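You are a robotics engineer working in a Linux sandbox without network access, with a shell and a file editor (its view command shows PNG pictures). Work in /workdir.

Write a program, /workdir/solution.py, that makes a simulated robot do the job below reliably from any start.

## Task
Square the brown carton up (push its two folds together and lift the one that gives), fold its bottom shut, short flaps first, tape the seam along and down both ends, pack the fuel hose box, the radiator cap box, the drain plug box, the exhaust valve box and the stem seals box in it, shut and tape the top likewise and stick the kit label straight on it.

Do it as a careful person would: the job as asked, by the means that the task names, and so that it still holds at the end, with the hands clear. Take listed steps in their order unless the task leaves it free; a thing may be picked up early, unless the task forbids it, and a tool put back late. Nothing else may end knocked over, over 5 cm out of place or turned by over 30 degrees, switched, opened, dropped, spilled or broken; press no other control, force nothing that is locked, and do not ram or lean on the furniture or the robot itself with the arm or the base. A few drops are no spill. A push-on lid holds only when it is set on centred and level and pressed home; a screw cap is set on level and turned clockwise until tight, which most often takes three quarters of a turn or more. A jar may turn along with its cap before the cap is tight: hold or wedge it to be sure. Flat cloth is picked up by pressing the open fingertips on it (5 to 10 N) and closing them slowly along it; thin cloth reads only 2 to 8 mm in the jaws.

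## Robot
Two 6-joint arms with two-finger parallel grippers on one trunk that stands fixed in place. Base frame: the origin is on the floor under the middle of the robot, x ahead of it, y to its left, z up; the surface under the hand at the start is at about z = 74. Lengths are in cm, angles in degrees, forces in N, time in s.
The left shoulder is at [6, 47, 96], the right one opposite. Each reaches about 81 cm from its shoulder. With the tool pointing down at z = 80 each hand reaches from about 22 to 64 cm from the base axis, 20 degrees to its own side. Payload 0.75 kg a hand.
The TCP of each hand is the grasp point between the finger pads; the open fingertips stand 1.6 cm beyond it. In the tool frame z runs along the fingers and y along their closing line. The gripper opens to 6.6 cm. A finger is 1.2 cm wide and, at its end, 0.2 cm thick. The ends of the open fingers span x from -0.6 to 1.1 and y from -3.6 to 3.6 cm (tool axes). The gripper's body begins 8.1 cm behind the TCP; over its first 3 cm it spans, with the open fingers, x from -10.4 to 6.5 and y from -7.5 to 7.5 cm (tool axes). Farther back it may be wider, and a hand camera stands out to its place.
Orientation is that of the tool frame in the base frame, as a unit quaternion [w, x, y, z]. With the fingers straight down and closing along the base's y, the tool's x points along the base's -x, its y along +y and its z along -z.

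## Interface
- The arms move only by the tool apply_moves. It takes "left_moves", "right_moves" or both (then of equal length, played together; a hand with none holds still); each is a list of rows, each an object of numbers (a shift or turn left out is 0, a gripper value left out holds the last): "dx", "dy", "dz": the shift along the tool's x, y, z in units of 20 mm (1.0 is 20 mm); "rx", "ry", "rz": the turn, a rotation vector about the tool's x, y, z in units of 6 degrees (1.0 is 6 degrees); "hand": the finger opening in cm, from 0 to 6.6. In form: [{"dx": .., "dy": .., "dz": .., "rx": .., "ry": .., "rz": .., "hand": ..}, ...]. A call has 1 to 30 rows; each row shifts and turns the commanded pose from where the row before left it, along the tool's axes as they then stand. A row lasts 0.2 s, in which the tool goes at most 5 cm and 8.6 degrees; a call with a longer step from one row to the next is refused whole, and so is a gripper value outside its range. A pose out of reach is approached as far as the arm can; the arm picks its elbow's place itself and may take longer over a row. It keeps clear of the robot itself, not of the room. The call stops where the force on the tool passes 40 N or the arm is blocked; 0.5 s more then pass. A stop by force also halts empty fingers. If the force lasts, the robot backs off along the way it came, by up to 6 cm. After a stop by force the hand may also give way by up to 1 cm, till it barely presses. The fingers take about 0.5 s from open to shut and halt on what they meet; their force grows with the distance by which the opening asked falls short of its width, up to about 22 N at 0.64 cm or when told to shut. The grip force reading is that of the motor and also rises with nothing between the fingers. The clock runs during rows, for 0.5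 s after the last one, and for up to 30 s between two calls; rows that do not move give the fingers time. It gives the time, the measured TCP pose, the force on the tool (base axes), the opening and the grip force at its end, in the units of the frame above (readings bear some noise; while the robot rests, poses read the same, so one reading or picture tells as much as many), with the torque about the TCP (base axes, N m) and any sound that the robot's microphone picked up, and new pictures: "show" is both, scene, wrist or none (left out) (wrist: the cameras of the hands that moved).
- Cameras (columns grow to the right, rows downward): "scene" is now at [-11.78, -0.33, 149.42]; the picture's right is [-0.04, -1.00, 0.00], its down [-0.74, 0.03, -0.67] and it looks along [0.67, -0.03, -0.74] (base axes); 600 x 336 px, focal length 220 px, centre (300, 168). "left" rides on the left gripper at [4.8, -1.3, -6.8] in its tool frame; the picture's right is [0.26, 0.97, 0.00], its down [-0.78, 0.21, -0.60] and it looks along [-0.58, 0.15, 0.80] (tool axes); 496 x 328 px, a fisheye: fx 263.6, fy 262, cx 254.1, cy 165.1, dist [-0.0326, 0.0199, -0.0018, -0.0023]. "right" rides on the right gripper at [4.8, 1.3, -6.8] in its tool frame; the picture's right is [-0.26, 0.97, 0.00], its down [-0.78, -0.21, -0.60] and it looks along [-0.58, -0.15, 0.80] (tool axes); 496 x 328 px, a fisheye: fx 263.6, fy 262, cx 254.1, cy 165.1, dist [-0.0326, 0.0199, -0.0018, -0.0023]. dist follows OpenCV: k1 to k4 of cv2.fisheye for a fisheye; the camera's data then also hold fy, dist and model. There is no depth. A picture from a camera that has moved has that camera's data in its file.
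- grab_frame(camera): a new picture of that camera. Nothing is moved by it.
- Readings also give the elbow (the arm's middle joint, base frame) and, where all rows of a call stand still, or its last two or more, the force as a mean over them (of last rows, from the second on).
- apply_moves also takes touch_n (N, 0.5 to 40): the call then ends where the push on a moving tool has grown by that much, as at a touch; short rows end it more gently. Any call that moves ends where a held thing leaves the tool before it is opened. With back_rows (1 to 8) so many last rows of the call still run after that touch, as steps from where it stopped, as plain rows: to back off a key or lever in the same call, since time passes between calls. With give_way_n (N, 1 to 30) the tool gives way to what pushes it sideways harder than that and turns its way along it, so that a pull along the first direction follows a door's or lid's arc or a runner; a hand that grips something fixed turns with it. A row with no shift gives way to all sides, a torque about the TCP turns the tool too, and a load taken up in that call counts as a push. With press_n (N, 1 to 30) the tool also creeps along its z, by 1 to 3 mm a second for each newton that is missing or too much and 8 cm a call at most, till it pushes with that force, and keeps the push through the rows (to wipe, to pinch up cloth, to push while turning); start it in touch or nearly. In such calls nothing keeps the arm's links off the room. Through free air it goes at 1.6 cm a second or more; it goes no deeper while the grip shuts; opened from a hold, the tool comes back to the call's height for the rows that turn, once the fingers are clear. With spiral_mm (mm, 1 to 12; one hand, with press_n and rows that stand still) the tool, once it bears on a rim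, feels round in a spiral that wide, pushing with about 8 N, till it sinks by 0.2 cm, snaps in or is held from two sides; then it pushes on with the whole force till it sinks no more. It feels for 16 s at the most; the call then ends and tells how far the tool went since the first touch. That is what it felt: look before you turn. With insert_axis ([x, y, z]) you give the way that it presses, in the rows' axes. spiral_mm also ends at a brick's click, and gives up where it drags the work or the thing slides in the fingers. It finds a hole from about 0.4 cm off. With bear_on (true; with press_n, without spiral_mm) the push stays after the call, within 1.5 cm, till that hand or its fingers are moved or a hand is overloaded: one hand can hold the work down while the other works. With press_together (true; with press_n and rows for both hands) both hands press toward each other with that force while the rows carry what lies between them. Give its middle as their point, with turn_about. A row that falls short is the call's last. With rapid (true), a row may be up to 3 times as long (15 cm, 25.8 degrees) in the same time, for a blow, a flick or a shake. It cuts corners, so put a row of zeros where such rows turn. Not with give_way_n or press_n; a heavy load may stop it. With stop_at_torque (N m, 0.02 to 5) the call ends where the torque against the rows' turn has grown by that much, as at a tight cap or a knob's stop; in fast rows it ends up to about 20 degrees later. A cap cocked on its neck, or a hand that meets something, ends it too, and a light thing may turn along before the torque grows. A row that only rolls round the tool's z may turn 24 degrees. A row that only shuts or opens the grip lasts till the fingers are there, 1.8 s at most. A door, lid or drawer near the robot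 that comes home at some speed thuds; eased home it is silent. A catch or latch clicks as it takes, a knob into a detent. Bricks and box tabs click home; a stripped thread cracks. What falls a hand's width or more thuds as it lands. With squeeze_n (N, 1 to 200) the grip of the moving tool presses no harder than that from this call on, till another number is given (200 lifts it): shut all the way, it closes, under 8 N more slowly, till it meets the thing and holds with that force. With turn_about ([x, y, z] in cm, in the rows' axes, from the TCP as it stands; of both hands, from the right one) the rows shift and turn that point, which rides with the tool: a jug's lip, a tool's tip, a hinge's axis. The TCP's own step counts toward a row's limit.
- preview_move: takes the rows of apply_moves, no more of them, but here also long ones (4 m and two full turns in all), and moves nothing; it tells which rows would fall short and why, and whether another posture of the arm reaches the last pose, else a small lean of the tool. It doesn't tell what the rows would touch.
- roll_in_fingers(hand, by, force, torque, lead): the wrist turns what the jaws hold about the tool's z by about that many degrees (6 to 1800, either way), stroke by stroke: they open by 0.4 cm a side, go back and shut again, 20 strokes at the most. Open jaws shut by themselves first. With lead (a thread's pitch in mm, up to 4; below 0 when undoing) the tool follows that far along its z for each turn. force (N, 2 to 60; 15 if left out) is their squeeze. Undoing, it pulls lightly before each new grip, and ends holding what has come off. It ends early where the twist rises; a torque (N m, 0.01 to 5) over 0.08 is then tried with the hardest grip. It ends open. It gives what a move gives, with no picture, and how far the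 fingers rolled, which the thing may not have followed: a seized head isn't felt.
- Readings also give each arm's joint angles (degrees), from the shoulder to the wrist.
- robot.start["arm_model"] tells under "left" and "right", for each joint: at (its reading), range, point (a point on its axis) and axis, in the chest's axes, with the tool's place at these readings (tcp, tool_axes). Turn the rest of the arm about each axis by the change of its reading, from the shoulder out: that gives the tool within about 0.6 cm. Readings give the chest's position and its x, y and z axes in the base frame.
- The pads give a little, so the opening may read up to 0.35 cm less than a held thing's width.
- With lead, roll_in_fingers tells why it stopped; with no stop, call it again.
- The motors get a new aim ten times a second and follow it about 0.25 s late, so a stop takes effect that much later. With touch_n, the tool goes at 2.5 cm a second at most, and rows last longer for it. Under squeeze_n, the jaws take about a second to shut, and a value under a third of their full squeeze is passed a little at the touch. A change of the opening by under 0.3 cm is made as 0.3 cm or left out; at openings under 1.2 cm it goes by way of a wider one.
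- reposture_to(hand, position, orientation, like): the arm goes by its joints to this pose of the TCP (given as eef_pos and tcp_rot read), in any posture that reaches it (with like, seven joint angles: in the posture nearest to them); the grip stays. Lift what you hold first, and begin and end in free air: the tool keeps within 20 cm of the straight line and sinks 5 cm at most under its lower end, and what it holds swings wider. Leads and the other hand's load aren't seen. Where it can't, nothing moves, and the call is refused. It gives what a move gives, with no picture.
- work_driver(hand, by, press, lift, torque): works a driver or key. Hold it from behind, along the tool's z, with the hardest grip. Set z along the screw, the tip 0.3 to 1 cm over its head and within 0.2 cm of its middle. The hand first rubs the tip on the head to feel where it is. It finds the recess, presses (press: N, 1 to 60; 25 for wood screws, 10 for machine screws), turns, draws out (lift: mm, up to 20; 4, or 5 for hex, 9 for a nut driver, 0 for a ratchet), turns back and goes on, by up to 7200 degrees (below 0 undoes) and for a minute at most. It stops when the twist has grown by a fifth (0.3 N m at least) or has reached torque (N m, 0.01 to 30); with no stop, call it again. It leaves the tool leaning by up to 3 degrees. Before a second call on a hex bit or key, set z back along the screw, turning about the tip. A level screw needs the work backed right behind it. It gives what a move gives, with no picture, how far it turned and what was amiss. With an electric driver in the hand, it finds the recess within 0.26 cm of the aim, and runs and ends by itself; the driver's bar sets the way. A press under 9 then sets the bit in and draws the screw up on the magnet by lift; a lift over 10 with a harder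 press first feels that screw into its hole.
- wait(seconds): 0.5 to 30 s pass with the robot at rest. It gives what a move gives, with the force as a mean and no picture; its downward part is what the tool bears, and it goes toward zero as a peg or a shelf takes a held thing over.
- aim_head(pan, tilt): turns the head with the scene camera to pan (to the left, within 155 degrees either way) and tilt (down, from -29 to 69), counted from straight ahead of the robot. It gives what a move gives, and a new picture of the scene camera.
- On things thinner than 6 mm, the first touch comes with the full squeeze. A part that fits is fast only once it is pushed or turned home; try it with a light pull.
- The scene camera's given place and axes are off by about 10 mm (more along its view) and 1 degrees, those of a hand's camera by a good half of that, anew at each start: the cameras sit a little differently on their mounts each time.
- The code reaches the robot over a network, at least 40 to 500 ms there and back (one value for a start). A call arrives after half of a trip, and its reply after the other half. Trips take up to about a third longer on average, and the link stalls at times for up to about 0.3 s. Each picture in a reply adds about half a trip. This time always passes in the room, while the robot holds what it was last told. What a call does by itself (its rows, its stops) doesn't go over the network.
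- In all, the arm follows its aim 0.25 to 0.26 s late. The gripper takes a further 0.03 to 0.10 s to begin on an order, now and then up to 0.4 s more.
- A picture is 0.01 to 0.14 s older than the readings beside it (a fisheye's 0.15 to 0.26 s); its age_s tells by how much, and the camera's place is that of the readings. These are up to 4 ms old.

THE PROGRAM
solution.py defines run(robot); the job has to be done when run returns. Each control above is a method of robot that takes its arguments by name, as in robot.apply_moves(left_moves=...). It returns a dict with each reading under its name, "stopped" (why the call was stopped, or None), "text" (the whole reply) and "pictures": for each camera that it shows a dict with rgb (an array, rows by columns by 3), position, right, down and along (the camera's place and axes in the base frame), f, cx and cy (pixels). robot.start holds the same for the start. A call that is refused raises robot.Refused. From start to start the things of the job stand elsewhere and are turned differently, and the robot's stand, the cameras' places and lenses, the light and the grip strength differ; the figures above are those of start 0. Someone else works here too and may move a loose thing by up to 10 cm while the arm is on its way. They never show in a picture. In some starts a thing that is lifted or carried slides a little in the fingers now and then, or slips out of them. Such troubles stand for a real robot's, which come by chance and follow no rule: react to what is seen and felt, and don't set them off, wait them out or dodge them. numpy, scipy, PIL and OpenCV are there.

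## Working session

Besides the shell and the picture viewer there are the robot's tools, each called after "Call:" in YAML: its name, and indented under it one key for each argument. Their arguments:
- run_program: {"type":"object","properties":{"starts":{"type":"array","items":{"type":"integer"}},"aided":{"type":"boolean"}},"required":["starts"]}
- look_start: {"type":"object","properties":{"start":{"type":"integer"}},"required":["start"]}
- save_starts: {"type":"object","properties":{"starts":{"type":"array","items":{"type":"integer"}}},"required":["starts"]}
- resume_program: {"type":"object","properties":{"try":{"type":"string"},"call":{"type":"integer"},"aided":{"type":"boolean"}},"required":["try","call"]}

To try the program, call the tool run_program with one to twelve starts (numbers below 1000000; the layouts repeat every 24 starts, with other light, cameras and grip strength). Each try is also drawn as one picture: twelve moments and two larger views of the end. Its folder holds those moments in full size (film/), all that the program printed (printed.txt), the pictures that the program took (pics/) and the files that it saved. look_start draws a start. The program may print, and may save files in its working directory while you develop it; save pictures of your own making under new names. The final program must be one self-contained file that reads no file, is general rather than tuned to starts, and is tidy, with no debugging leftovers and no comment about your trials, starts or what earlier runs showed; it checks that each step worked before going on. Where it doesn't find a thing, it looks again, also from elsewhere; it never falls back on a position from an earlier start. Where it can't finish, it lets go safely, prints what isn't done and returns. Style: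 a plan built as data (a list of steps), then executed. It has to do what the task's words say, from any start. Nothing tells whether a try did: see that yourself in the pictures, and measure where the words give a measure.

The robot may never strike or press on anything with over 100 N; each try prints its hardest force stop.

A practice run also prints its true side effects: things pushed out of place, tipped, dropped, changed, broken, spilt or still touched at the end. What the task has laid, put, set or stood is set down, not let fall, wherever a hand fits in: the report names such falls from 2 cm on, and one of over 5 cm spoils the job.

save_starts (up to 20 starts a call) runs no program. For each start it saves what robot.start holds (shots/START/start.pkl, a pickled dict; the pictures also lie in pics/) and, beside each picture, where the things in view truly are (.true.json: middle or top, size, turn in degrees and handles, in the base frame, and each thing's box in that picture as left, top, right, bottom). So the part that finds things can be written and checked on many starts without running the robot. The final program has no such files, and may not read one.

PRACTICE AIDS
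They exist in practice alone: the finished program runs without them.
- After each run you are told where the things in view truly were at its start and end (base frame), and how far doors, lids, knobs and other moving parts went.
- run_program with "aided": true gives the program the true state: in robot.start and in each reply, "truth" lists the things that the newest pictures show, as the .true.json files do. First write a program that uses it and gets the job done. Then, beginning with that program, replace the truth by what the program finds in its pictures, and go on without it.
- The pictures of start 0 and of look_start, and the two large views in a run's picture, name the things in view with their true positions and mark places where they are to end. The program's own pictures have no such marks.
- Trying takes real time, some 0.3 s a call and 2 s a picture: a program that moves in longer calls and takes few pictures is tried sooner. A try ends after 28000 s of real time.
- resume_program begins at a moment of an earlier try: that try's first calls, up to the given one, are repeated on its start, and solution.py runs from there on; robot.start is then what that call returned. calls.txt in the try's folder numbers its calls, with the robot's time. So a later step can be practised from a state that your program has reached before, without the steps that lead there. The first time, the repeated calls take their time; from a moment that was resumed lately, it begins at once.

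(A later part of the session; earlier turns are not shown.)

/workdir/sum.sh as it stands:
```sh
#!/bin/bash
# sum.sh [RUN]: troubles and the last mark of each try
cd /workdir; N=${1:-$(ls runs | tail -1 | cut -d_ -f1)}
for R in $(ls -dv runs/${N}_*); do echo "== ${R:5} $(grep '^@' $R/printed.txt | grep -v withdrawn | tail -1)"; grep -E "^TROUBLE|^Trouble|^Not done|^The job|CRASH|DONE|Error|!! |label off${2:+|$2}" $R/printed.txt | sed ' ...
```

```bash
cd /workdir && cat src/eyes_true.py src/dbg.py; cat ed.py rec.py dry.py
```

```text
RealEyes = Eyes
def cerr(c, t):
    if c.pose.gap(t.pose)[1] > 120:
        o = dict(zip(WALLS, WALLS[2:] + WALLS[:2])); c = Carton(c.pose @ Pose(R=rot(Z, 180)), c.square, {(o[w], e): a for (w, e), a in c.flaps.items()})
    d = np.r_[c.pose.p - t.pose.p, c.pose.gap(t.pose)[1], (c.square - t.square) * t.sq_seen, [c.flaps[w, t.end] - t.seen.get((w, t.end), c.flaps[w, t.end]) for w in WALLS]]
    if min(c.upper('long')) > 70: d[[6, 8]] = 0
    return d
def perr(P, T, per=180): return None if P is None or T is None else np.r_[P.p - T.p, wrap(heading(P.R[:, 0]) - heading(T.R[:, 0]), per)]
def judge(e, kind, a, res):
    g = e.rig; m = np.round(e.match, 2) if hasattr(e, 'match') else ''
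    def say(name, P, T, tol=0.7):
        d = perr(P, T)
        if P is None or d is not None and (abs(d) > [tol, tol, tol, 6 * tol]).any(): print('   EYE', kind, name[:9], d, m)
    if kind == 'carton':
        t = true_carton(g)
        if t and res:
            d = cerr(res, t); print('     T:', cstr(t), f'EYE {d} {m}' if (abs(d) > [.7, .7, .7, 3, 4, 12, 12, 12, 12]).any() else '')
    if kind == 'taped': print('   taped', a[2], round(res, 2))
    if kind == 'boxes':
        for n in a[0]: say(n, (res or {}).get(n), true_pose(g, n), 1.5)
    if kind == 'box': say(a[0], res, true_pose(g, a[0]))
    if kind in ('gun', 'near_gun'): say('', res, res and true_gun(g, res), 1)
    if kind in ('label', 'near_label', 'laid_label', 'held_label'): say('', res, true_pose(g, 'kit label'))
    if kind == 'laid_label': P = a[0].inv() @ true_pose(g, 'kit label'); print('label off', P.p, round(heading(P.R[:, 0])))
    if kind == 'held_gun':
        G = g.pose('right') @ res.inv(); P = true_gun(g, G); top = deck(true_carton(g)).inv()
        print('  gun at', top @ P.p, 'eye', top.R @ (G.p - P.p), 'hold', res.p, round(-heading(-res.R[1:, 2])), m)
def _watch(kind):
    f = getattr(Eyes, kind)
    def g(e, *a):
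        if not isinstance(e.rig.robot, Spy) or PICS.get('busy'): return f(e, *a)
        PICS.clear(); PICS['busy'] = 1; res = None; arg = copy.deepcopy(a) if kind != 'calibrate' else None
        if kind == 'calibrate':
            raw = [(n, q, dict(f=v.focal[0], fy=v.focal[1], cx=v.centre[0] + .5, cy=v.centre[1] + .5, dist=v.dist, rgb=v.rgb.astype(np.uint8)), v.pose) for n, q, v in a[0]]
        try: res = f(e, *a)
        finally:
            del PICS['busy']; who = [l.name for l in traceback.extract_stack()]; who = who[who.index('run') + 1]
            if kind == 'calibrate': arg = raw, e.grey, e.mount, e.rig.zero, e.table
            with open('rec.pkl', 'ab') as fh:
                pickle.dump(dict(kind=kind, who=who, n=e.rig.robot.n, args=arg, res=res, pics=dict(PICS), truth=truth(e.rig), reply={k: v for k, v in e.rig.reply.items() if k not in ('pictures', 'truth')}), fh)
        if e.rig.robot.truth:
            try:
                if kind == 'calibrate': print('cal %.2f' % e.match, res.pose.p - true_carton(e.rig).pose.p)
                judge(e, kind, a, res)
            except Exception as x: print('judge', x)
        return res
    setattr(Eyes, kind, g)
PICS = {}
for _k in list(vars(Eyes)):
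    if _k[0] != '_' and _k not in ('view', 'on_table'): _watch(_k)

from scipy.optimize import least_squares
import pickle, glob, os, sys, types, copy, traceback
np.set_printoptions(precision=1, suppress=True, linewidth=200)
KNOWN = ('stopped','text','clock','truth','pictures','chest position','chest axes','head pan, tilt','stops so far')
def rep(g, tag, hands=HANDS):
    print(tag, end=' ')
    for h in ([hands] if isinstance(hands,str) else hands):
        print(f'{h[0]} e', g.lag(h).round(1), 'F', g.force(h).round().astype(int), 'w%.1f' % g.opening(h), end='  ')
    print(g.heard, g.reply['stopped'] or '')
def truth(g):
    return {n.replace('brown carton ', ''): t for n, t in g.robot.truth.items()}
def snap(g, *cams):
    for c in cams or ('scene',): g.robot.grab_frame(camera=c)
def _key(r): return (r['clock'], tuple(r['left_eef_pos']), tuple(r['right_eef_pos']))
class Spy:
    def __init__(s, robot):
        s._r = robot; s.start = s.last = robot.start; s.Refused = robot.Refused; s.n = 0; s.job = None; s.step = 0
        s.truth = {t['name']: t for t in robot.start.get('truth', [])}
    def __reduce__(s): return (int, ())
    def dump(s):
        with open('state3.pkl', 'ab') as f: pickle.dump((_key(s.last), s.n, s.step, s.truth, pickle.dumps(s.job)), f)
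    def __getattr__(s, name):
        f = getattr(s._r, name)
        def call(**kw):
            r = f(**kw); s.n += 1
            if 'left_eef_pos' in r: s.last = r
            PICS.update(r.get('pictures') or {})
            if r.get('stopped') and 'touch_n' not in kw: print('   !! stop at call', s.n, r['stopped'][11:75])
            if 'short' in r.get('text', ''): print('   !! short at call', s.n, [l[-110:] for l in r['text'].split('\n') if 'short' in l])
            new = {t['name']: t for t in r.get('truth', [])}
            if sum('carton' in n for n in new) >= 4: s.truth = {n: t for n, t in s.truth.items() if 'carton' not in n}
            s.truth.update(new)
            return r
        return call
def mark(job, name=''):
    spy = job.rig.robot; spy.dump(); print(f'@{spy.n} t{spy.last["clock"]:.0f} {name}')
def states(fn):
    with open(fn, 'rb') as f:
        while True:
            try: yield pickle.load(f)
            except EOFError: break
def picklable():
    m = types.ModuleType('sol'); m.__dict__.update(globals()); sys.modules['sol'] = m
    for v in list(globals().values()):
        if isinstance(v, type) and v.__module__ == Spy.__module__ and v is not Spy: v.__module__ = 'sol'
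def run(robot):
    picklable()
    spy = Spy(robot); job = None
    if robot.start['clock'] > 0:
        k = _key(robot.start); best = None
        for fn in sorted(glob.glob('../*/state3.pkl'))[::-1][:400]:
            for e in states(fn):
                d = abs(e[0][0] - k[0]) * 0.01 + np.abs(np.array(e[0][1:]) - np.array(k[1:])).sum()
                if best is None or d < best[0] - 1e-9: best = (d, e, fn)
            if best and best[0] < 1e-6: break
        print('resumed', best[0], best[1][1:3], best[2])
        _, spy.n, spy.step, spy.truth, blob = best[1]; job = pickle.loads(blob); job.rig.robot = spy
    spy.job = job = job or Job(spy)
    fails = {}
    def where(e): return ' '.join(f'{l.name}:{l.lineno}' for l in traceback.extract_tb(e.__traceback__) if l.name not in ('run', 'require', 'move', 'call', '_traced', '_traced2', '_command'))
    try:
        while spy.step < len(FLAT) and not FLAT[spy.step][0].startswith(UNTIL):
            name, first, action, *args = FLAT[spy.step]
            try: action(job, *args); spy.step += 1; mark(job, name)
            except (Trouble, spy.Refused) as e:
                print('TROUBLE', where(e), str(e)[:110]); fails[first] = fails.get(first, 0) + 1
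                try: withdraw(job)
                except (Trouble, spy.Refused) as e: print('TROUBLE', where(e), str(e)[:110])
                spy.step = first; mark(job, 'withdrawn')
                if fails[first] >= TRIES: print('GAVE UP'); return
        extra(job); print('DONE')
    except Exception: print('CRASH', traceback.format_exc()[-900:])
    finally: print('END call', spy.n, ' ' * 3000)
FLAT = []; TRIES = 2
for _i, (_, _steps) in enumerate(PLAN): FLAT += [(f'{_i} {s[0].__name__}' + ''.join(' ' + a for a in s[1:] if isinstance(a, str)), len(FLAT), *s) for s in _steps]

def true_carton(g):
    T = truth(g) if not isinstance(g, dict) else g
    sq = [T[w + ' wall']['now'] if w != 'back' else 180 - T['back wall']['now'] for w in WALLS if w + ' wall' in T]
    fl = {(w, e): T[f'{w} {e} flap']['now'] for w in WALLS for e in ENDS if f'{w} {e} flap' in T}
    c = Carton(Pose(), sq[0] if sq else 90, fl); A = []; B = []
    if 'brown carton' in T: A.append(c.wall('front')[0]); B.append(T['brown carton']['centre'])
    for w in WALLS:
        if w + ' wall' in T: A.append(c.wall(w)[0]); B.append(T[w + ' wall']['centre'])
    for (w, e) in fl:
        h, al, d, _ = c.flap(w, e); t = T[f'{w} {e} flap']
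        A += [h, h + d * FLAP / 2]; B += [t['pivot'], t['centre']]
    if len(A) < 4: return None
    A = np.array(A); B = np.array(B)
    R = Rotation.align_vectors(B - B.mean(0), A - A.mean(0))[0].as_matrix()
    c.pose = Pose(B.mean(0) - R @ A.mean(0), R); c.res = np.abs(c.pose @ A - B).max(); c.seen = fl; c.sq_seen = bool(sq)
    return c
def cstr(c):
    seen = getattr(c, 'seen', c.flaps)
    f = lambda e: ' '.join(f'{w[0]}{c.flaps[w, e]:.0f}' for w in WALLS if (w, e) in seen and abs(c.flaps[w, e]) > 2)
    return f'p {c.pose.p} yaw {heading(c.pose.R[:,0]):.0f} tilt {np.degrees(np.arccos(np.clip(c.pose.R[2,2],-1,1))):.0f} sq {c.square:.0f} B[{f("bottom")}] T[{f("top")}]'
def tr(g, *names):
    snap(g); T = truth(g); c = true_carton(g)
    s = cstr(c) if c else 'no carton'
    for n in names:
        if n in T: s += f' | {n[:8]} ' + ' '.join(str(v) for k, v in T[n].items() if k in ('centre', 'yaw', 'tilt'))
    print('     T:', s)
def true_gun(g, guess):
    t=truth(g).get('red tape gun')
    if not t: return None
    def f(x):
        P=Pose(guess.p+x[:3],turn_matrix(x[3:])@guess.R)
        m=-P.R[:,1]
        return np.r_[P@[5,14.1,0]-t['centre'],P@[3.3,23.4,0]-t['handles'][0],0.1*wrap(heading(m)-t['yaw'])*np.hypot(*m[:2]),0.1*(np.degrees(np.arccos(min(1,P.R[2,2])))-t['tilt']),x[3:]*0.002]
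    x=least_squares(f,np.zeros(6)+.01).x
    return Pose(guess.p+x[:3],turn_matrix(x[3:])@guess.R)
def true_pose(g, name):
    t = truth(g).get(name)
    return t and Pose(t['centre'], rot(Z, t['yaw']))
def record(g, kind, arg, *cams):
    pics = {c: g.robot.grab_frame(camera=c)['pictures'][c] for c in cams}
    who = [l.name for l in traceback.extract_stack()]; who = who[who.index('run') + 1]
    with open('rec.pkl', 'ab') as f:
        pickle.dump(dict(kind=kind, who=who, n=g.robot.n, arg=arg, pics=pics, truth=truth(g), reply={k: v for k, v in g.reply.items() if k not in ('pictures', 'truth')}), f)
def merged_carton(g, guess):
    c = true_carton(g); seen = dict.fromkeys(c.flaps, np.nan) | c.seen
    c = Carton(c.pose, c.square, seen).carried(Pose()); guess = min(np.atleast_1d(guess), key=lambda o: o.pose.gap(c.pose)[1])
    c.flaps = {k: guess.flaps[k] if np.isnan(v) else v for k, v in c.flaps.items()}
    return c
UNTIL = 'zzz'
def extra(job): pass
TRACE = {}
_move = Rig.move
LEANS = []
def _traced(s, paths, **k):
    try: return _traced2(s, paths, **k)
    finally:
        if LEANS and max(l for h, l in LEANS) > 25: print('   lean', max(LEANS, key=lambda e: e[1]), [f'{l.name}:{l.lineno}' for l in traceback.extract_stack()][-2], file=sys.__stdout__ if 'dry' in sys.argv[0] else None)
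        LEANS.clear()
        if s.heard or max(max(np.linalg.norm(s.lag(h)), np.linalg.norm(s.force(h)) / 25) for h in paths) > 0.9: rep(s, '  ' + [f'{l.name}:{l.lineno}' for l in traceback.extract_stack() if l.name not in ('press', 'grip', 'approach', 'roll', 'lower', 'brace')][-2], list(paths))
def _traced2(s, paths, **k):
    who = [l.name for l in traceback.extract_stack() if l.name in TRACE]
    if not who or k.get('rest'): return _move(s, paths, **k)
    every = TRACE[who[-1]]; paths = {h: p if isinstance(p, list) else [p] for h, p in paths.items()}
    for i in range(0, max(map(len, paths.values())), every):
        part = {h: p[i:i + every] for h, p in paths.items() if len(p) > i}
        ok = _move(s, part, **k); hd = s.heard; snap(s); c = true_carton(s)
        print(f'#{s.robot.n}', ' '.join(f'{h[0]}{s.lag(h).round(1)}' for h in part), hd, watch(s, c))
        if not ok: return False
    return True
Rig.move = _traced
def watch(g, c):
    job = g.robot.job
    if g.load['right'] and hasattr(job, 'hold') and c:
        P = true_gun(g, g.pose('right') @ job.hold.inv()); Q = deck(c).inv() @ P
        return f'roller {Q.p} lean {heading((Q.R[2,1], Q.R[0,1])):.0f} c {c.pose.p[:2]} ' + cstr(c).split(' sq ')[1]
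    return cstr(c) if c else ''
import re,sys
def put(fn, text, before=None):
    """Replaces the top-level defs in `text` by name, or inserts them before `before`."""
    s=open(fn).read()
    for block in re.split(r'\n(?=def |class )', '\n'+text.strip('\n'))[1:]:
        name=re.match(r'(def|class) \w+[(:]',block).group(0); block=block.rstrip('\n')+'\n'
        m=re.search(r'^'+re.escape(name)+r'.*\n(?:(?:[ ].*)?\n)*',s,re.M)
        if m: s=s[:m.start()]+block+('\n\n' if m.end()<len(s) else '')+s[m.end():]
        elif before: i=s.index('\n'+before)+1; s=s[:i]+block+'\n\n'+s[i:]
        else: s=s.rstrip('\n')+'\n\n\n'+block
    open(fn,'w').write(s)
def sub(fn,*pairs):
    s=open(fn).read()
    for a,b in zip(pairs[::2],pairs[1::2]):
        assert s.count(a)>=1,('missing',a); s=s.replace(a,b)
    open(fn,'w').write(s)
S='/workdir/src/steps.py'; C='/workdir/src/core.py'
EY='/workdir/src/eyes.py'; V='/workdir/src/vision.py'; K='/workdir/src/carton.py'; D='/workdir/src/dbg.py'; ET='/workdir/src/eyes_true.py'
from t import *
picklable()
def recs(run): 
    return [r for d in sorted(glob.glob(f'/workdir/runs/{run}*')) if os.path.exists(d+'/rec.pkl') for r in [dict(e, run=d[14:]) for e in states(d+'/rec.pkl')]]
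def sheet(ims, cols, fn='/workdir/v/a.png'):
    h,w=ims[0].shape[:2]; W=np.zeros((h*((len(ims)+cols-1)//cols), w*cols,3),np.uint8)
    for i,im in enumerate(ims): W[i//cols*h:(i//cols+1)*h, i%cols*w:(i%cols+1)*w]=im if im.ndim==3 else im[...,None]
    cv2.imwrite(fn,W[:,:,::-1])
def given(p): return Pose(p['position'], frame(p['along'], x=p['right']))
def draw(view, blocks, stuff=None, s=2, im=None, col=(0,255,255)):
    if im is None: im=cv2.resize(np.clip(view.rgb*150,0,255).astype(np.uint8),None,fx=s,fy=s,interpolation=cv2.INTER_CUBIC)
    o=Outline(view, blocks); ok=np.ones(len(o.pixels),bool)
    if stuff and len(ok): off,cl=o.edges(stuff,1); ok=(abs(off)<1.2)&(cl>0.2)
    for p,k in zip(o.pixels,ok):
        u,v=((p+.5)*s).astype(int)
        if 0<=u<im.shape[1]-1 and 0<=v<im.shape[0]-1: im[v:v+2,u:u+2]=col if k else (255,0,0)
    return im
class Replay:
    """Eyes on recorded pictures."""
    def __init__(s): s.robot=s; s.zero={h:np.zeros(6) for h in HANDS}; s.eyes=RealEyes(s)
    def use(s,r): s.r=r; s.reply=r['reply']; return s.eyes
    def grab_frame(s,camera): return {'pictures':s.r['pics']}
    correction,joints,pose,opening=Rig.correction,Rig.joints,Rig.pose,Rig.opening
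def old_replay(run):
    R=[r for r in recs(run) if r['run']==run]; g=Replay(); e=g.eyes
    fn=f'v/cal_{run}.pkl'
    if not os.path.exists(fn):
        sid={'081_start6':'082_start6','081_start2':'082_start2'}.get(run); p=[r for r in R if r['kind']=='survey'][0]; c=true_carton(p['truth'])
        if sid:
            Q=[r for r in recs(sid) if r['run']==sid]; p=Q[0]['pics']['scene']
            e.calibrate([('scene',None,View(p,given(p)))]+[(h,np.delete(r['reply'][h+'_joint angles'],2),View(r['pics'][h],given(r['pics'][h]))) for r in Q[1::3] for h in [r['arg'][0]]])
        else:
            v=g.use(p).view(); rgb=v.at(grid((30,60),(-35,50),TABLE,2)); e.grey['scene']=np.median(rgb[np.ptp(rgb,axis=1)<.17*rgb.max(1)],0); v=e.view(); P=v.pose
            e.mount['scene']=nudge(fit([v],lambda x:c.blocks(),[1,1,1.5,1,1,1],CARDBOARD,(8,5,3,2,1,1),lambda x:[P@nudge(x)])[0]); e.grey['left']=e.grey['right']=vec(135,135,135)
        pickle.dump((e.grey,e.mount,g.zero),open(fn,'wb'))
    e.grey,e.mount,g.zero=pickle.load(open(fn,'rb')); return g,R
def crop(im,uv,w,h):
    u,v=np.clip(np.array(uv,int)-(w//2,h//2),0,(im.shape[1]-w,im.shape[0]-h)); return im[v:v+h,u:u+w]
def replay(run):
    R=[r for r in recs(run) if r['run']==run]; g=Replay(); e=g.eyes
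    cal=[r for r in R if r['kind']=='calibrate'] or [next(states(sorted(f for f in glob.glob(f'/workdir/runs/*_{run.split("_")[1]}/rec.pkl') if f[14:]<run and next(states(f))['kind']=='calibrate')[-1]))]
    _,e.grey,e.mount,g.zero,e.table=cal[-1]['args']; return g,R
def names(*a): return sorted(os.path.basename(d) for x in a for d in glob.glob(f'/workdir/runs/{x}'+('' if 'start' in x else '*')))
#!/usr/bin/env python3
# dry.py RUN CALL: kinematic dry run of solution.py from a mark; the eyes return what is expected
from t import *
import t,io,contextlib
ns=t.ns; picklable()
def dry(run,call=None):
    E=list(states(run+'/state3.pkl')); e=[e for e in E if e[1]==call][-1] if call else E[0]
    job=pickle.loads(e[4]); rig=job.rig; job.outcomes=[]
    class Fake:
        Refused=ValueError
        def __init__(s): s.P=dict(rig.sent); s.q={h:joints_for(h,s.P[h]) for h in HANDS}; s.w={h:2.0 for h in HANDS}; s.room=(99,); s.start=s.r(); s.t=0
        def r(s):
            d={'clock':0,'stopped':None,'text':'clock'}
            for h in HANDS:
                q=joints_for(h,s.P[h],s.q[h]); s.q[h]=s.q[h] if q is None else q
                P=(pose_for(h,s.q[h]+rig.zero[h])@pose_for(h,s.q[h]).inv()).inv()@rig.aim[h]; x,y,z,w=Rotation.from_matrix(P.R).as_quat()
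                d.update({h+'_eef_pos':P.p,h+'_tcp_rot':[w,x,y,z],h+'_joint angles':np.insert(s.q[h],2,0),h+'_force':[0,0,0],h+'_torque':[0,0,0],h+'_gripper_width':s.w[h]})
            return d
        def apply_moves(s,**k):
            at=[f'{l.name}:{l.lineno}' for l in traceback.extract_stack() if l.filename=='solution.py' and l.name not in('call','move','_traced','_traced2','grip','approach','press','roll')][-1]
            s.t+=0.8+0.2*len(k.get('left_moves') or k['right_moves'])
            for h in HANDS:
                for r in k.get(h+'_moves',[]):
                    s.P[h]=s.P[h]@Pose(2*vec(r['dx'],r['dy'],r['dz']),turn_matrix(6*vec(r['rx'],r['ry'],r['rz']))); q=joints_for(h,s.P[h],s.q[h]); s.q[h]=s.q[h] if q is None else q
                    s.room=min(s.room,(round(joint_room(s.q[h])),h,at,s.q[h].round().tolist()))
            return s.r()
        def reposture_to(s,hand,position,orientation,like):
            w,x,y,z=orientation; s.P[hand]=Pose(position,Rotation.from_quat([x,y,z,w]).as_matrix()); s.q[hand]=np.delete(like,2); return s.r()
        def __getattr__(s,n): return lambda **k: s.r()
    f=Fake(); rig.robot=Spy(f); ns['require']=lambda *a:0; ns['holds_gun']=ns['holds_card']=lambda *a:True; real=job.eyes
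    class Blind:
        held_gun=near_gun=near_label=held_label=laid_label=lambda s,g,*a: g
        on_table=staticmethod(real.on_table)
        def carton(s,g,*a,**k): return g[len(g)>1].varied(np.zeros(8))
        def box(s,n,g,*a): f.w['left']=BOXES[n][1]; s.n=n; return g
        def boxes(s,n):
            if traceback.extract_stack()[-6].name=='draw_near': job.boxes[s.n]=Pose([50,20,job.boxes[s.n].p[2]])
            return job.boxes
        def gun(s): return job.gun
        def label(s): return job.label
        def __getattr__(s,n): return lambda *a,**k: True
    spot=ns['free_spot']
    def fs(job,name,*a): job.boxes[name]=spot(job,name,*a); return job.boxes[name]
    ns['free_spot']=fs; job.eyes=Blind(); job.boxes={n:job.boxes.get(n) or Pose([40,50,76]) for n in (job.boxes if call else BOXES)}; step=e[2]; todo=[]
    while step<len(FLAT) and not FLAT[step][0].startswith(UNTIL): todo.append(FLAT[step][:1]+FLAT[step][2:]); step+=1
    try:
      for name,action,*args in todo:
        f.room=(99,)
        with contextlib.redirect_stdout(io.StringIO()): action(job,*args)
        if f.room[0]<5: print(name,*f.room)
      print('dry ok',run[-10:],round(f.t))
    except Trouble as x:
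        print('DRY FAIL',run[-10:],name,x,[f'{l.name}:{l.lineno} {l.line[:70]}' for l in traceback.extract_tb(x.__traceback__) if l.filename=='solution.py' and l.name not in('move','_command','_traced','_traced2','in_step','swing')])
    ns['free_spot']=spot
for run in sorted(glob.glob(f'/workdir/runs/{sys.argv[1]}'+('' if 'start' in sys.argv[1] else '*'))): dry(run,*map(int,sys.argv[2:]))
```

Call:
run_program:
  starts: [1,2,4,5]
  aided: true

```text
start 1: the program ran to its end; ended at 705 s after 356 calls; force stops 0; side effects: none; picture: runs/094_start1/film.png
truly, at the start (base frame, cm): fuel hose box middle [43.6, 32.1, 76.0], turned -37.0 degrees; brown carton inside top [41.0, -3.5, 82.8], turned -104.0 degrees; radiator cap box middle [38.1, 45.1, 76.0], turned 112.0 degrees; drain plug box middle [34.7, 22.9, 75.3], turned 1.0 degrees; exhaust valve box middle [52.3, 15.8, 75.4], turned 106.0 degrees; stem seals box middle [31.3, 31.8, 75.1], turned 11.0 degrees; kit label middle [55.9, -44.1, 81.5], turned -66.0 degrees; brown carton back wall middle [41.4, -21.1, 75.2], turned to 178.0 degrees (shut 90.0, open 0.0); brown carton back bottom flap middle [32.2, -18.8, 75.2], turned to 0.0 degrees (shut 90.0, open 0.0); brown carton front bottom flap middle [36.3, -2.3, 74.2], turned to 0.0 degrees (shut 90.0, open 0.0); brown carton back top flap middle [50.5, -23.3, 75.2], turned to 0.0 degrees (shut 90.0, open 0.0); brown carton left wall middle [46.2, -1.1, 74.9], turned to 2.0 degrees (shut 90.0, open 0.0); brown carton left bottom flap middle [37.5, 1.0, 74.9], turned to 0.0 degrees (shut 90.0, open 0.0); brown carton front top flap middle [54.5, -6.8, 74.2], turned to 0.0 degrees (shut 90.0, open 0.0); brown carton left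 top flap middle [54.9, -3.3, 74.9], turned to 0.0 degrees (shut 90.0, open 0.0); red tape gun middle [37.1, -47.2, 76.9], turned 70.0 degrees
truly, at the end (base frame, cm): brown carton middle [34.5, -15.3, 87.6], turned -24.0 degrees; fuel hose box middle [46.4, 55.5, 76.0], turned 0.0 degrees; brown carton inside top [38.0, -7.3, 92.1], turned -24.0 degrees; radiator cap box middle [38.1, 45.1, 76.0], turned 112.0 degrees; drain plug box middle [50.3, 39.6, 75.3], turned 0.0 degrees; exhaust valve box middle [58.5, 53.5, 75.4], turned 90.0 degrees; stem seals box middle [30.6, 55.7, 75.1], turned 0.0 degrees; kit label middle [55.9, -44.1, 81.5], turned -66.0 degrees; brown carton front bottom flap middle [36.3, -11.3, 92.7], turned to 90.4 degrees (shut 90.0, open 0.0); brown carton right bottom flap middle [45.6, -10.5, 92.1], turned to 92.9 degrees (shut 90.0, open 0.0); red tape gun middle [37.1, -47.6, 76.9], turned 71.0 degrees; brown carton front top flap middle [34.6, -15.2, 78.3], turned to 1.3 degrees (shut 90.0, open 0.0); brown carton left bottom flap middle [31.0, -4.4, 91.7], turned to 97.6 degrees (shut 90.0, open 0.0); brown carton back bottom flap middle [40.4, -3.6, 92.7], turned to 90.3 degrees (shut 90.0, open 0.0); brown carton left wall middle [27.2, -2.5, 87.6], turned to 87.9 degrees (shut 90.0, open 0.0); brown carton back wall middle [42.1, 0.4, 87.6], turned to 92.1 degrees (shut 90.0, open 0.0)
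truly, parts that move: brown carton back wall turns from 90 (shut) to 0 (open) degrees: 178 at the start, 64.2 to 178 on the way, 92.1 at the end; brown carton back bottom flap turns from 90 (shut) to 0 (open) degrees: 0 at the start, -6.5 to 90.4 on the way, 90.3 at the end; brown carton front bottom flap turns from 90 (shut) to 0 (open) degrees: 0 at the start, -1.4 to 90.6 on the way, 90.4 at the end; brown carton back top flap turns from 90 (shut) to 0 (open) degrees: 0 at the start, -4.3 to 1.1 on the way, 1.1 at the end; brown carton left wall turns from 90 (shut) to 0 (open) degrees: 2 at the start, 2 to 115.8 on the way, 87.9 at the end; brown carton left bottom flap turns from 90 (shut) to 0 (open) degrees: 0 at the start, -10 to 167.3 on the way, 97.6 at the end; brown carton front top flap turns from 90 (shut) to 0 (open) degrees: 0 at the start, 0 to 6.6 on the way, 1.3 at the end; brown carton left top flap turns from 90 (shut) to 0 (open) degrees: 0 at the start, -0.1 to 0 on the way, -0.1 at the end

start 2: the program ran to its end; ended at 641 s after 325 calls; force stops 0; side effects: kit tape gun is still touched; picture: runs/094_start2/film.png
truly, at the start (base frame, cm): brown carton middle [47.2, 3.3, 74.2], turned -96.0 degrees; fuel hose box middle [49.7, 32.6, 76.0], turned -1.0 degrees; brown carton inside top [42.7, 3.8, 82.8], turned -96.0 degrees; radiator cap box middle [42.2, 21.4, 76.0], turned -96.0 degrees; drain plug box middle [32.1, 23.6, 75.3], turned -151.0 degrees; exhaust valve box middle [61.5, 33.3, 75.4], turned -142.0 degrees; stem seals box middle [51.0, 25.0, 75.1], turned 68.0 degrees; kit label middle [58.5, -45.5, 81.5], turned -90.0 degrees; brown carton back bottom flap middle [36.0, -12.6, 75.2],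 turned to 0.0 degrees (shut 90.0, open 0.0); brown carton back wall middle [45.3, -13.6, 75.2], turned to 178.0 degrees (shut 90.0, open 0.0); brown carton front bottom flap middle [37.8, 4.3, 74.2], turned to 0.0 degrees (shut 90.0, open 0.0); brown carton left bottom flap middle [38.6, 7.8, 74.9], turned to 0.0 degrees (shut 90.0, open 0.0); brown carton left wall middle [47.5, 6.8, 74.9], turned to 2.0 degrees (shut 90.0, open 0.0); brown carton back top flap middle [54.6, -14.6, 75.2], turned to 0.0 degrees (shut 90.0, open 0.0); brown carton left top flap middle [56.5, 5.8, 74.9], turned to 0.0 degrees (shut 90.0, open 0.0); brown carton front top flap middle [56.5, 2.2, 74.2], turned to 0.0 degrees (shut 90.0, open 0.0)
truly, at the end (base frame, cm): brown carton middle [35.5, -15.4, 87.6], turned -24.0 degrees; fuel hose box middle [49.6, 48.2, 76.0], turned 1.0 degrees; brown carton inside top [39.0, -7.5, 92.1], turned -24.0 degrees; radiator cap box middle [49.4, 60.6, 76.0], turned -90.0 degrees; drain plug box middle [35.5, 52.1, 75.3], turned -180.0 degrees; exhaust valve box middle [35.2, 62.1, 75.4], turned -180.0 degrees; stem seals box middle [59.4, 58.4, 75.1], turned 90.0 degrees; kit label middle [58.5, -45.5, 81.5], turned -90.0 degrees; brown carton left bottom flap middle [32.0, -4.5, 91.7], turned to 97.7 degrees (shut 90.0, open 0.0); red tape gun middle [64.1, -24.4, 95.7], turned 151.0 degrees; brown carton front bottom flap middle [37.2, -11.5, 92.7], turned to 90.4 degrees (shut 90.0, open 0.0); brown carton left wall middle [28.1, -2.6, 87.6], turned to 88.1 degrees (shut 90.0, open 0.0); brown carton back bottom flap middle [41.3, -3.7, 92.7], turned to 90.5 degrees (shut 90.0, open 0.0); brown carton back wall middle [43.0, 0.3, 87.6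], turned to 91.9 degrees (shut 90.0, open 0.0); brown carton right bottom flap middle [46.5, -10.6, 91.9], turned to 96.2 degrees (shut 90.0, open 0.0); brown carton left top flap middle [28.1, -2.6, 78.7], turned to 0.0 degrees (shut 90.0, open 0.0)
truly, parts that move: brown carton back bottom flap turns from 90 (shut) to 0 (open) degrees: 0 at the start, -5.1 to 90.5 on the way, 90.5 at the end; brown carton back wall turns from 90 (shut) to 0 (open) degrees: 178 at the start, 74.8 to 178 on the way, 91.9 at the end; brown carton front bottom flap turns from 90 (shut) to 0 (open) degrees: 0 at the start, -1.5 to 90.6 on the way, 90.4 at the end; brown carton left bottom flap turns from 90 (shut) to 0 (open) degrees: 0 at the start, -11.1 to 166.7 on the way, 97.7 at the end; brown carton left wall turns from 90 (shut) to 0 (open) degrees: 2 at the start, 2 to 105.2 on the way, 88.1 at the end; brown carton back top flap turns from 90 (shut) to 0 (open) degrees: 0 at the start, -4.3 to 0.9 on the way, -4.3 at the end; brown carton left top flap turns from 90 (shut) to 0 (open) degrees: 0 at the start, 0 to 0 on the way, 0 at the end; brown carton front top flap turns from 90 (shut) to 0 (open) degrees: 0 at the start, -0.2 to 5.9 on the way, 5.8 at the end

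start 4: the program ran to its end; ended at 781 s after 371 calls; force stops 0; side effects: none; picture: runs/094_start4/film.png
truly, at the start (base frame, cm): fuel hose box middle [49.8, 21.7, 76.0], turned 117.0 degrees; brown carton inside top [42.7, 2.9, 82.8], turned -106.0 degrees; radiator cap box middle [39.6, 21.4, 76.0], turned 63.0 degrees; drain plug box middle [28.7, 20.7, 75.3], turned 23.0 degrees; exhaust valve box middle [53.4, 35.7, 75.4], turned 96.0 degrees; stem seals box middle [42.4, 34.3, 75.1], turned 178.0 degrees; kit label middle [53.3, -44.9, 81.5], turned -81.0 degrees; brown carton back bottom flap middle [33.4, -12.2, 75.2], turned to 0.0 degrees (shut 90.0, open 0.0); brown carton back wall middle [42.4, -14.7, 75.2], turned to 178.0 degrees (shut 90.0, open 0.0); brown carton front bottom flap middle [38.0, 4.2, 74.2], turned to 0.0 degrees (shut 90.0, open 0.0); brown carton left bottom flap middle [39.3, 7.5, 74.9], turned to 0.0 degrees (shut 90.0, open 0.0); brown carton left wall middle [48.0, 5.0, 74.9], turned to 2.0 degrees (shut 90.0, open 0.0); brown carton back top flap middle [51.4, -17.3, 75.2], turned to 0.0 degrees (shut 90.0, open 0.0); brown carton front top flap middle [56.0, -0.9, 74.2], turned to 0.0 degrees (shut 90.0, open 0.0); brown carton left top flap middle [56.6, 2.6, 74.9], turned to 0.0 degrees (shut 90.0, open 0.0); red tape gun middle [35.9, -42.2, 76.9], turned 67.0 degrees
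truly, at the end (base frame, cm): brown carton middle [37.9, -15.9, 87.6], turned -18.0 degrees; fuel hose box middle [33.6, 60.3, 76.0], turned -180.0 degrees; brown carton inside top [40.5, -7.7, 92.1], turned -18.0 degrees; radiator cap box middle [31.3, 48.4, 76.0], turned 90.0 degrees; drain plug box middle [47.1, 62.4, 75.3], turned 0.0 degrees; exhaust valve box middle [57.2, 58.2, 75.4], turned 90.0 degrees; stem seals box middle [42.4, 34.3, 75.1], turned 178.0 degrees; kit label middle [53.3, -44.9, 81.5], turned -81.0 degrees; brown carton front bottom flap middle [39.2, -11.8, 92.7], turned to 90.2 degrees (shut 90.0, open 0.0); red tape gun middle [37.1, -40.3, 76.9], turned 84.0 degrees; brown carton left bottom flap middle [33.3, -5.5, 91.9], turned to 96.1 degrees (shut 90.0, open 0.0); brown carton front top flap middle [37.9, -15.8, 78.3], turned to 1.3 degrees (shut 90.0, open 0.0); brown carton left wall middle [29.3, -4.0, 87.6], turned to 87.8 degrees (shut 90.0, open 0.0); brown carton back bottom flap middle [42.5, -3.7, 92.7], turned to 90.4 degrees (shut 90.0, open 0.0); brown carton left top flap middle [29.3, -4.0, 78.7], turned to -0.1 degrees (shut 90.0, open 0.0); label feeder middle [55.9, -44.5, 77.7], turned -81.0 degrees
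truly, parts that move: brown carton back bottom flap turns from 90 (shut) to 0 (open) degrees: 0 at the start, -4.9 to 90.5 on the way, 90.4 at the end; brown carton back wall turns from 90 (shut) to 0 (open) degrees: 178 at the start, 71.3 to 178 on the way, 92.2 at the end; brown carton front bottom flap turns from 90 (shut) to 0 (open) degrees: 0 at the start, -1.5 to 90.5 on the way, 90.2 at the end; brown carton left bottom flap turns from 90 (shut) to 0 (open) degrees: 0 at the start, -11.3 to 165.5 on the way, 96.1 at the end; brown carton left wall turns from 90 (shut) to 0 (open) degrees: 2 at the start, 2 to 108.7 on the way, 87.8 at the end; brown carton back top flap turns from 90 (shut) to 0 (open) degrees: 0 at the start, -0.7 to 0.9 on the way, 0 at the end; brown carton front top flap turns from 90 (shut) to 0 (open) degrees: 0 at the start, -0.1 to 9 on the way, 1.3 at the end; brown carton left top flap turns from 90 (shut) to 0 (open) degrees: 0 at the start, -0.1 to 0 on the way, -0.1 at the end

start 5: the program ran to its end; ended at 440 s after 235 calls; force stops 1, the hardest at 50 N; side effects: none; picture: runs/094_start5/film.png
truly, at the start (base frame, cm): brown carton middle [38.5, 8.5, 74.2], turned -90.0 degrees; fuel hose box middle [31.5, 28.2, 76.0], turned 21.0 degrees; brown carton inside top [34.0, 8.5, 82.8], turned -90.0 degrees; radiator cap box middle [42.8, 32.2, 76.0], turned 180.0 degrees; drain plug box middle [57.0, 28.3, 75.3], turned -42.0 degrees; exhaust valve box middle [46.1, 44.4, 75.4], turned -96.0 degrees; stem seals box middle [26.6, 38.4, 75.1], turned 62.0 degrees; kit label middle [53.5, -40.5, 81.5], turned -90.0 degrees; brown carton back bottom flap middle [29.1, -8.5, 75.2], turned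 to 0.0 degrees (shut 90.0, open 0.0); brown carton back wall middle [38.5, -8.5, 75.2], turned to 178.0 degrees (shut 90.0, open 0.0); brown carton front bottom flap middle [29.1, 8.5, 74.2], turned to 0.0 degrees (shut 90.0, open 0.0); brown carton left bottom flap middle [29.5, 12.0, 74.9], turned to 0.0 degrees (shut 90.0, open 0.0); brown carton left wall middle [38.5, 12.0, 74.9], turned to 2.0 degrees (shut 90.0, open 0.0); brown carton back top flap middle [47.9, -8.5, 75.2], turned to 0.0 degrees (shut 90.0, open 0.0); brown carton front top flap middle [47.9, 8.5, 74.2], turned to 0.0 degrees (shut 90.0, open 0.0); brown carton left top flap middle [47.5, 12.0, 74.9], turned to 0.0 degrees (shut 90.0, open 0.0)
truly, at the end (base frame, cm): brown carton middle [29.3, -4.5, 87.6], turned -36.0 degrees; fuel hose box middle [53.0, 65.1, 76.0], turned 1.0 degrees; radiator cap box middle [41.0, 64.9, 76.0], turned -179.0 degrees; drain plug box middle [29.0, 66.6, 75.3], turned 1.0 degrees; exhaust valve box middle [46.1, 44.4, 75.4], turned -96.0 degrees; stem seals box middle [26.6, 38.4, 75.1], turned 62.0 degrees; kit label middle [53.5, -40.5, 81.5], turned -90.0 degrees; brown carton back bottom flap middle [38.0, 6.4, 95.3], turned to 53.6 degrees (shut 90.0, open 0.0); brown carton left bottom flap middle [28.2, 6.9, 91.8], turned to 97.5 degrees (shut 90.0, open 0.0); brown carton left wall middle [24.9, 9.5, 87.6], turned to 87.7 degrees (shut 90.0, open 0.0); brown carton back wall middle [40.1, 9.2, 87.6], turned to 92.3 degrees (shut 90.0, open 0.0); brown carton front bottom flap middle [31.4, -1.6, 95.2], turned to 54.1 degrees (shut 90.0, open 0.0); brown carton right bottom flap middle [41.2, -2.2, 91.8], turned to 96.6 degrees (shut 90.0, open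 0.0); brown carton right wall middle [44.6, -4.8, 87.6], turned to 87.7 degrees (shut 90.0, open 0.0); brown carton left top flap middle [24.9, 9.5, 78.7], turned to 0.0 degrees (shut 90.0, open 0.0); brown carton back top flap middle [40.0, 9.1, 78.3], turned to 0.7 degrees (shut 90.0, open 0.0)
truly, parts that move: brown carton back bottom flap turns from 90 (shut) to 0 (open) degrees: 0 at the start, -4.9 to 90.6 on the way, 53.6 at the end; brown carton back wall turns from 90 (shut) to 0 (open) degrees: 178 at the start, 70.1 to 178 on the way, 92.3 at the end; brown carton front bottom flap turns from 90 (shut) to 0 (open) degrees: 0 at the start, -1.4 to 91.6 on the way, 54.1 at the end; brown carton left bottom flap turns from 90 (shut) to 0 (open) degrees: 0 at the start, -10.2 to 166.6 on the way, 97.5 at the end; brown carton left wall turns from 90 (shut) to 0 (open) degrees: 2 at the start, 2 to 109.9 on the way, 87.7 at the end; brown carton back top flap turns from 90 (shut) to 0 (open) degrees: 0 at the start, 0 to 1.2 on the way, 0.7 at the end; brown carton front top flap turns from 90 (shut) to 0 (open) degrees: 0 at the start, 0 to 2.9 on the way, 2.9 at the end; brown carton left top flap turns from 90 (shut) to 0 (open) degrees: 0 at the start, 0 to 0 on the way, 0 at the end
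```

```bash
cd /workdir && ./sum.sh 094 'taped'; for s in 1 2 4 5; do echo == $s; sed -n '/hold_seam$/,$p' runs/094_start$s/printed.txt | cut -c1-150 | sed 's/  */ /g' | grep -v '^ *$' | head -32; done
```

```text
== 094_start1 @339 t676 3 lay_gun_down
 !! stop at call 177 row 1 (left hand): the held thing left the tool
 taped -11 1.0
 taped 14.5 1.0
 taped -16.5 0.0
TROUBLE check_tape:1303 the tape does not run along the whole seam and down both ends
 taped -11 1.0
 taped 14.5 1.0
 taped -16.5 0.0
== 094_start2 @310 t624 3 take_gun
 !! stop at call 190 row 1 (right hand): the held thing left the tool
 taped -11 1.0
 taped 14.5 1.0
 taped -16.5 0.0
TROUBLE check_tape:1303 the tape does not run along the whole seam and down both ends
 !! stop at call 317 row 4 (right hand): the arm was blocked
TROUBLE tape_seam:1261 press:1249 press:296 
 !! stop at call 323 row 6 (right hand): the arm was blocked
== 094_start4 @354 t749 3 lay_gun_down
 !! stop at call 178 row 2 (left hand): the held thing left the tool
 taped -11 1.0
 taped 14.5 1.0
 taped -16.5 0.0
TROUBLE check_tape:1303 the tape does not run along the whole seam and down both ends
 taped -11 1.0
 taped 14.5 1.0
 taped -16.5 0.0
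== 094_start5 @211 t394 3 turn_for_taping
 !! stop at call 164 row 2 (left hand): the held thing left the tool
 !! stop at call 200 row 5 (right hand): the arm was blocked
TROUBLE tape_seam:1261 press:1249 press:296 
 !! stop at call 206 row 5 (right hand): the arm was blocked
TROUBLE withdraw:1503 lay_gun_down:1288 
 !! stop at call 224 row 1 (left hand): F 50 
TROUBLE fold_short_flaps:1152 grip:312 
== 1
@199 t370 3 hold_seam
@206 t397 3 take_gun
 gun at [-18.1 -2.2 4.4] eye [ 0.5 0.1 -0.4] hold [ 3.3 18.5 -0.3] -39 0.67
 gun at [-16.8 -1.9 -4.1] eye [ 0.7 0.7 -0.2] hold [ 3.3 18.6 -0.4] -39 0.69
 tape_seam:1260 l e [-0.2 -0.7 2.6] F [-8 10 16] w6.6 
 tape_seam:1261 r e [ 0.7 -1. -0.1] F [17 1 -2] w2.3 heard: rip 
 tape_seam:1261 r e [ 1. -1.4 -0.1] F [18 -2 -3] w2.4 
 tape_seam:1261 r e [ 1.3 -1.7 -0.1] F [20 -1 -3] w2.4 
 tape_seam:1262 r e [ 1.3 -1.7 -0.2] F [-5 -7 -9] w2.4 heard: rip 
 tape_seam:1264 l e [ 0.4 -0.5 2.7] F [ 4 -6 12] w6.6 
 gun at [-11.5 -0.7 2.6] eye [ 0.6 1.6 -0.4] hold [ 3.3 18.8 -0.4] -41 0.68
 tape_seam:1266 r e [-0.2 -0.3 1.4] F [7 4 6] w2.2 heard: rip 
 tape_seam:1266 r e [-0.2 -0.3 2. ] F [8 2 7] w2.2 
 tape_seam:1267 r e [-0.2 -0.2 2. ] F [6 4 6] w2.2 heard: rip, rip 
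 tape_seam:1271 l e [ 0.1 -0.7 1.8] F [ 4 -3 16] w3.0 
 tape_seam:1271 l e [ 0.1 -0.9 2.6] F [ 5 -4 20] w2.9 
 tape_seam:1272 r e [ 0.1 0. -0.2] F [ 5 -11 -6] w2.2 heard: rip, rip, rip, rip 
 gun at [18.2 -0.1 1.7] eye [-0.4 0.3 -0.2] hold [ 3.3 18.7 -0.3] -44 0.54
 tape_seam:1274 l e [ 0.1 -0.6 2.6] F [ 5 -4 12] w3.0 
 tape_seam:1276 r e [-0.5 0.1 -0.3] F [-6 10 -5] w2.3 heard: rip 
 tape_seam:1277 r e [-0.5 0.1 -0.2] F [-5 4 -2] w2.3 heard: rip 
 tape_seam:1278 r e [-0. -0.1 0.5] F [ 0 1 -7] w2.2 heard: snap 
 gun at [-8.3 11.5 8.6] eye [-0.3 0.3 -0.7] hold [ 3.2 19. -0.3] -42 0.45
 tape_seam:1281 l e [ 0. -0.7 2.6] F [-5 3 13] w2.9 
@244 t470 3 tape_seam
@252 t493 3 lay_gun_down
 T: p [37.1 -6.2 87.6] yaw 153 tilt 180 sq 88 B[f90 b90 l98] T[] 
 taped -11 1.0
 taped 14.5 1.0
 taped -16.5 0.0
TROUBLE check_tape:1303 the tape does not run along the whole seam and down both ends
 T: p [37.1 -6.2 87.6] yaw 153 tilt 180 sq 88 B[f90 b90 l98] T[] 
== 2
@212 t409 3 hold_seam
@219 t436 3 take_gun
 gun at [-18.5 2.3 4.8] eye [-0.3 1.2 -0.3] hold [ 3.2 18.3 0.1] -57 0.62
 gun at [-16.6 -0.8 -3.7] eye [-0.1 0.7 -0.3] hold [ 3.2 18.3 0. ] -57 0.66
 tape_seam:1260 l e [-0.1 -0.6 2.6] F [-7 10 16] w6.6 
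 tape_seam:1261 r e [ 0.8 -1.4 -0.2] F [14 -3 -4] w2.2 heard: rip 
 tape_seam:1261 r e [ 0.9 -1.5 -0.1] F [14 -3 -5] w2.3 
 tape_seam:1261 r e [ 1.1 -1.5 -0.2] F [15 -2 -3] w2.3 
 tape_seam:1261 r e [ 1.3 -1.7 -0.2] F [16 -2 -4] w2.4 
 tape_seam:1262 r e [ 1.2 -1.4 -0.1] F [ 7 -3 -8] w2.4 heard: rip 
 tape_seam:1264 l e [ 0.5 -0.6 2.7] F [ 4 -6 11] w6.6 
 gun at [-11.3 -0.4 2.3] eye [-0.3 0.9 -0.4] hold [ 3.3 18.6 -0.1] -56 0.64
 tape_seam:1266 r e [0.2 0. 1.2] F [ 5 2 11] w2.2 heard: rip 
 tape_seam:1266 r e [0.2 0.1 1.5] F [ 5 0 13] w2.2 heard: rip 
 tape_seam:1266 r e [0.1 0.1 1.7] F [ 5 2 15] w2.3 
 tape_seam:1266 r e [0.1 0. 1.8] F [ 5 0 15] w2.3 
 tape_seam:1267 r e [-0.1 -0.3 2.1] F [4 1 7] w2.3 heard: rip, rip 
 tape_seam:1271 l e [-0.1 -0.4 1.8] F [ 2 -1 11] w3.0 
 tape_seam:1271 l e [-0. -0.6 2.5] F [ 3 -4 19] w3.0 
 tape_seam:1272 r e [-0.1 0.1 -0.1] F [ 3 -5 -6] w2.2 heard: rip, rip, rip 
 gun at [18.6 -0.2 1. ] eye [-0.9 0.2 0.1] hold [ 3.1 18.5 -0. ] -56 0.62
 tape_seam:1274 l e [ 0. -0.5 2.6] F [ 4 -4 10] w3.0 
 tape_seam:1276 r e [-0.5 0.2 -0.4] F [-4 8 -6] w2.2 heard: rip 
 tape_seam:1277 r e [-0.5 0.2 -0.3] F [-5 2 -2] w2.2 heard: rip 
 tape_seam:1278 r e [-0. 0.1 0.3] F [ 0 1 -6] w2.2 heard: snap 
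 gun at [-7.2 13. 8.6] eye [-0.3 1. -0.5] hold [ 3. 18.6 0.1] -59 0.48
 tape_seam:1281 l e [-0. -0.6 2.6] F [-4 2 13] w3.0 
@261 t514 3 tape_seam
@269 t536 3 lay_gun_down
 T: p [38.2 -6.7 87.6] yaw 156 tilt 180 sq 88 B[f90 r96 b90 l98] T[] 
 taped -11 1.0
 taped 14.5 1.0
== 4
@200 t403 3 hold_seam
 EYE near_gun None 0.07
@211 t442 3 take_gun
 gun at [-18. 2.6 4.9] eye [-0.7 -0. -0.5] hold [ 3.2 18.1 -0. ] -54 0.65
 gun at [-16.3 0.3 -3.5] eye [-0.2 0.6 -0.4] hold [ 3.2 18.2 0.2] -57 0.69
 tape_seam:1260 l e [-0.1 -0.6 2.6] F [-6 9 16] w6.6 
 tape_seam:1261 r e [ 0.8 -1.2 -0.2] F [14 -1 -4] w2.2 heard: rip 
 tape_seam:1261 r e [ 1. -1.2 -0.1] F [15 -1 -3] w2.3 
 tape_seam:1261 r e [ 1.1 -1.5 -0.2] F [16 -1 -4] w2.3 
 tape_seam:1261 r e [ 1.3 -1.6 -0.1] F [16 -2 -4] w2.4 
 tape_seam:1261 r e [ 1.2 -1.6 -0.1] F [17 -2 -4] w2.4 
 tape_seam:1261 r e [ 1.3 -1.6 -0.1] F [17 -2 -4] w2.4 
 tape_seam:1262 r e [ 1.2 -1.2 -0.2] F [ 7 -3 -9] w2.5 heard: rip 
 tape_seam:1263 r e [ 0. 0.1 -0.3] F [ 7 2 -2] w2.2 heard: rip 
 tape_seam:1264 l e [ 0.8 -0.5 2.7] F [ 5 -6 12] w6.6 
 gun at [-11.3 -0.2 2.2] eye [-0.5 0.8 -0.5] hold [ 3.2 18.7 0. ] -57 0.64
 tape_seam:1266 r e [-0.1 0.3 1.1] F [ 4 1 10] w2.2 heard: rip 
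 tape_seam:1266 r e [0. 0.3 1.6] F [ 4 1 13] w2.2 
 tape_seam:1266 r e [-0. 0.3 1.7] F [ 4 0 10] w2.3 
 tape_seam:1266 r e [0. 0.2 1.7] F [ 3 0 12] w2.3 heard: rip 
 tape_seam:1267 r e [-0.1 -0.1 2. ] F [5 2 7] w2.3 heard: rip, rip 
 tape_seam:1271 l e [ 0.1 -0.4 1.7] F [ 2 -2 11] w3.0 
 tape_seam:1271 l e [ 0.2 -0.6 2.5] F [ 3 -2 16] w3.0 
 tape_seam:1272 r e [-0.1 0.2 -0. ] F [ 2 -7 -4] w2.2 heard: rip, rip, rip 
 gun at [19.2 0.2 0.8] eye [-1. -0.2 0.3] hold [ 3.2 18.4 -0.2] -56 0.61
 tape_seam:1274 l e [ 0.2 -0.5 2.6] F [ 6 -4 11] w3.0 
 tape_seam:1276 r e [-0.9 0.3 -0.4] F [-5 8 -5] w2.2 heard: rip 
 tape_seam:1277 r e [-0.8 0.3 -0.1] F [-5 2 -1] w2.2 heard: rip 
 tape_seam:1278 r e [0. 0.2 0.1] F [ 0 1 -8] w2.2 heard: snap 
 gun at [-7.3 13.4 8.5] eye [-0.4 0.7 -0.5] hold [ 3.1 18.6 0.2] -59 0.43
 tape_seam:1281 l e [ 0. -0.7 2.6] F [-4 3 14] w3.0 
@256 t528 3 tape_seam
== 5
@186 t349 3 hold_seam
@193 t376 3 take_gun
 gun at [-18.3 1.7 4.6] eye [-0.2 1.4 -0.5] hold [ 3.2 18.3 0.2] -56 0.61
 gun at [-16.4 -0.8 -3.5] eye [-0.1 1.8 -0.6] hold [ 3.1 18.5 0.3] -57 0.68
 tape_seam:1260 l e [-0.1 -0.6 2.6] F [-6 8 17] w6.6 
 !! stop at call 200 row 5 (right hand): the arm was blocked; the commanded pose is n
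TROUBLE tape_seam:1261 press:1249 press:296 a move was stopped: stopped in row 5 (right hand): the arm was blocked; the commanded pose is now the meas
 !! stop at call 206 row 5 (right hand): the arm was blocked; the commanded pose is n
TROUBLE withdraw:1503 lay_gun_down:1288 a move was stopped: stopped in row 5 (right hand): the arm was blocked; the commanded pose is now the measured
@208 t394 withdrawn
 T: p [37.3 -4.8 87.6] yaw 152 tilt 180 sq 88 B[f85 r103 b86 l103] T[] EYE [-0. -0.6 0.1 0.1 0.9 2.5 0. 18.3 0. ] 36.41
@211 t394 3 turn_for_taping
 fold_short_flaps:1146 l e [-0. -0.1 0.1] F [ 0 -1 -3] w6.6 r e [-0.1 -0.2 1.7] F [-8 -3 -4] w6.6 
 T: p [32.7 1.1 87.6] yaw 150 tilt 180 sq 88 B[f56 r100 b54 l100] T[] 
 T: p [32.9 2.5 87.6] yaw 145 tilt 180 sq 88 B[f54 r100 b54 l100] T[] 
 fold_short_flaps:1148 l e [-0.1 -0.5 1.5] F [-7 6 12] w6.6 r e [0.2 0.1 1.3] F [5 4 1] w6.6 
 fold_short_flaps:1149 l e [ 0.2 -1. 3.6] F [-7 9 32] w6.6 r e [0.2 0.4 3. ] F [ 2 1 10] w6.6 
 fold_short_flaps:1151 l e [ 1. -1.2 3.8] F [ 0 0 33] w3.3 r e [0.1 0.7 3. ] F [0 2 7] w5.4 
 !! stop at call 224 row 1 (left hand): the force on the tool passed its limit at 50 
TROUBLE fold_short_flaps:1152 grip:312 a move was stopped: stopped in row 1 (left hand): the force on the tool passed its limit at 50 N (the readings
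 T: p [34.7 2.4 87.6] yaw 144 tilt 180 sq 88 B[f54 r97 b54 l98] T[] 
@235 t436 withdrawn
GAVE UP
END call 235 
```

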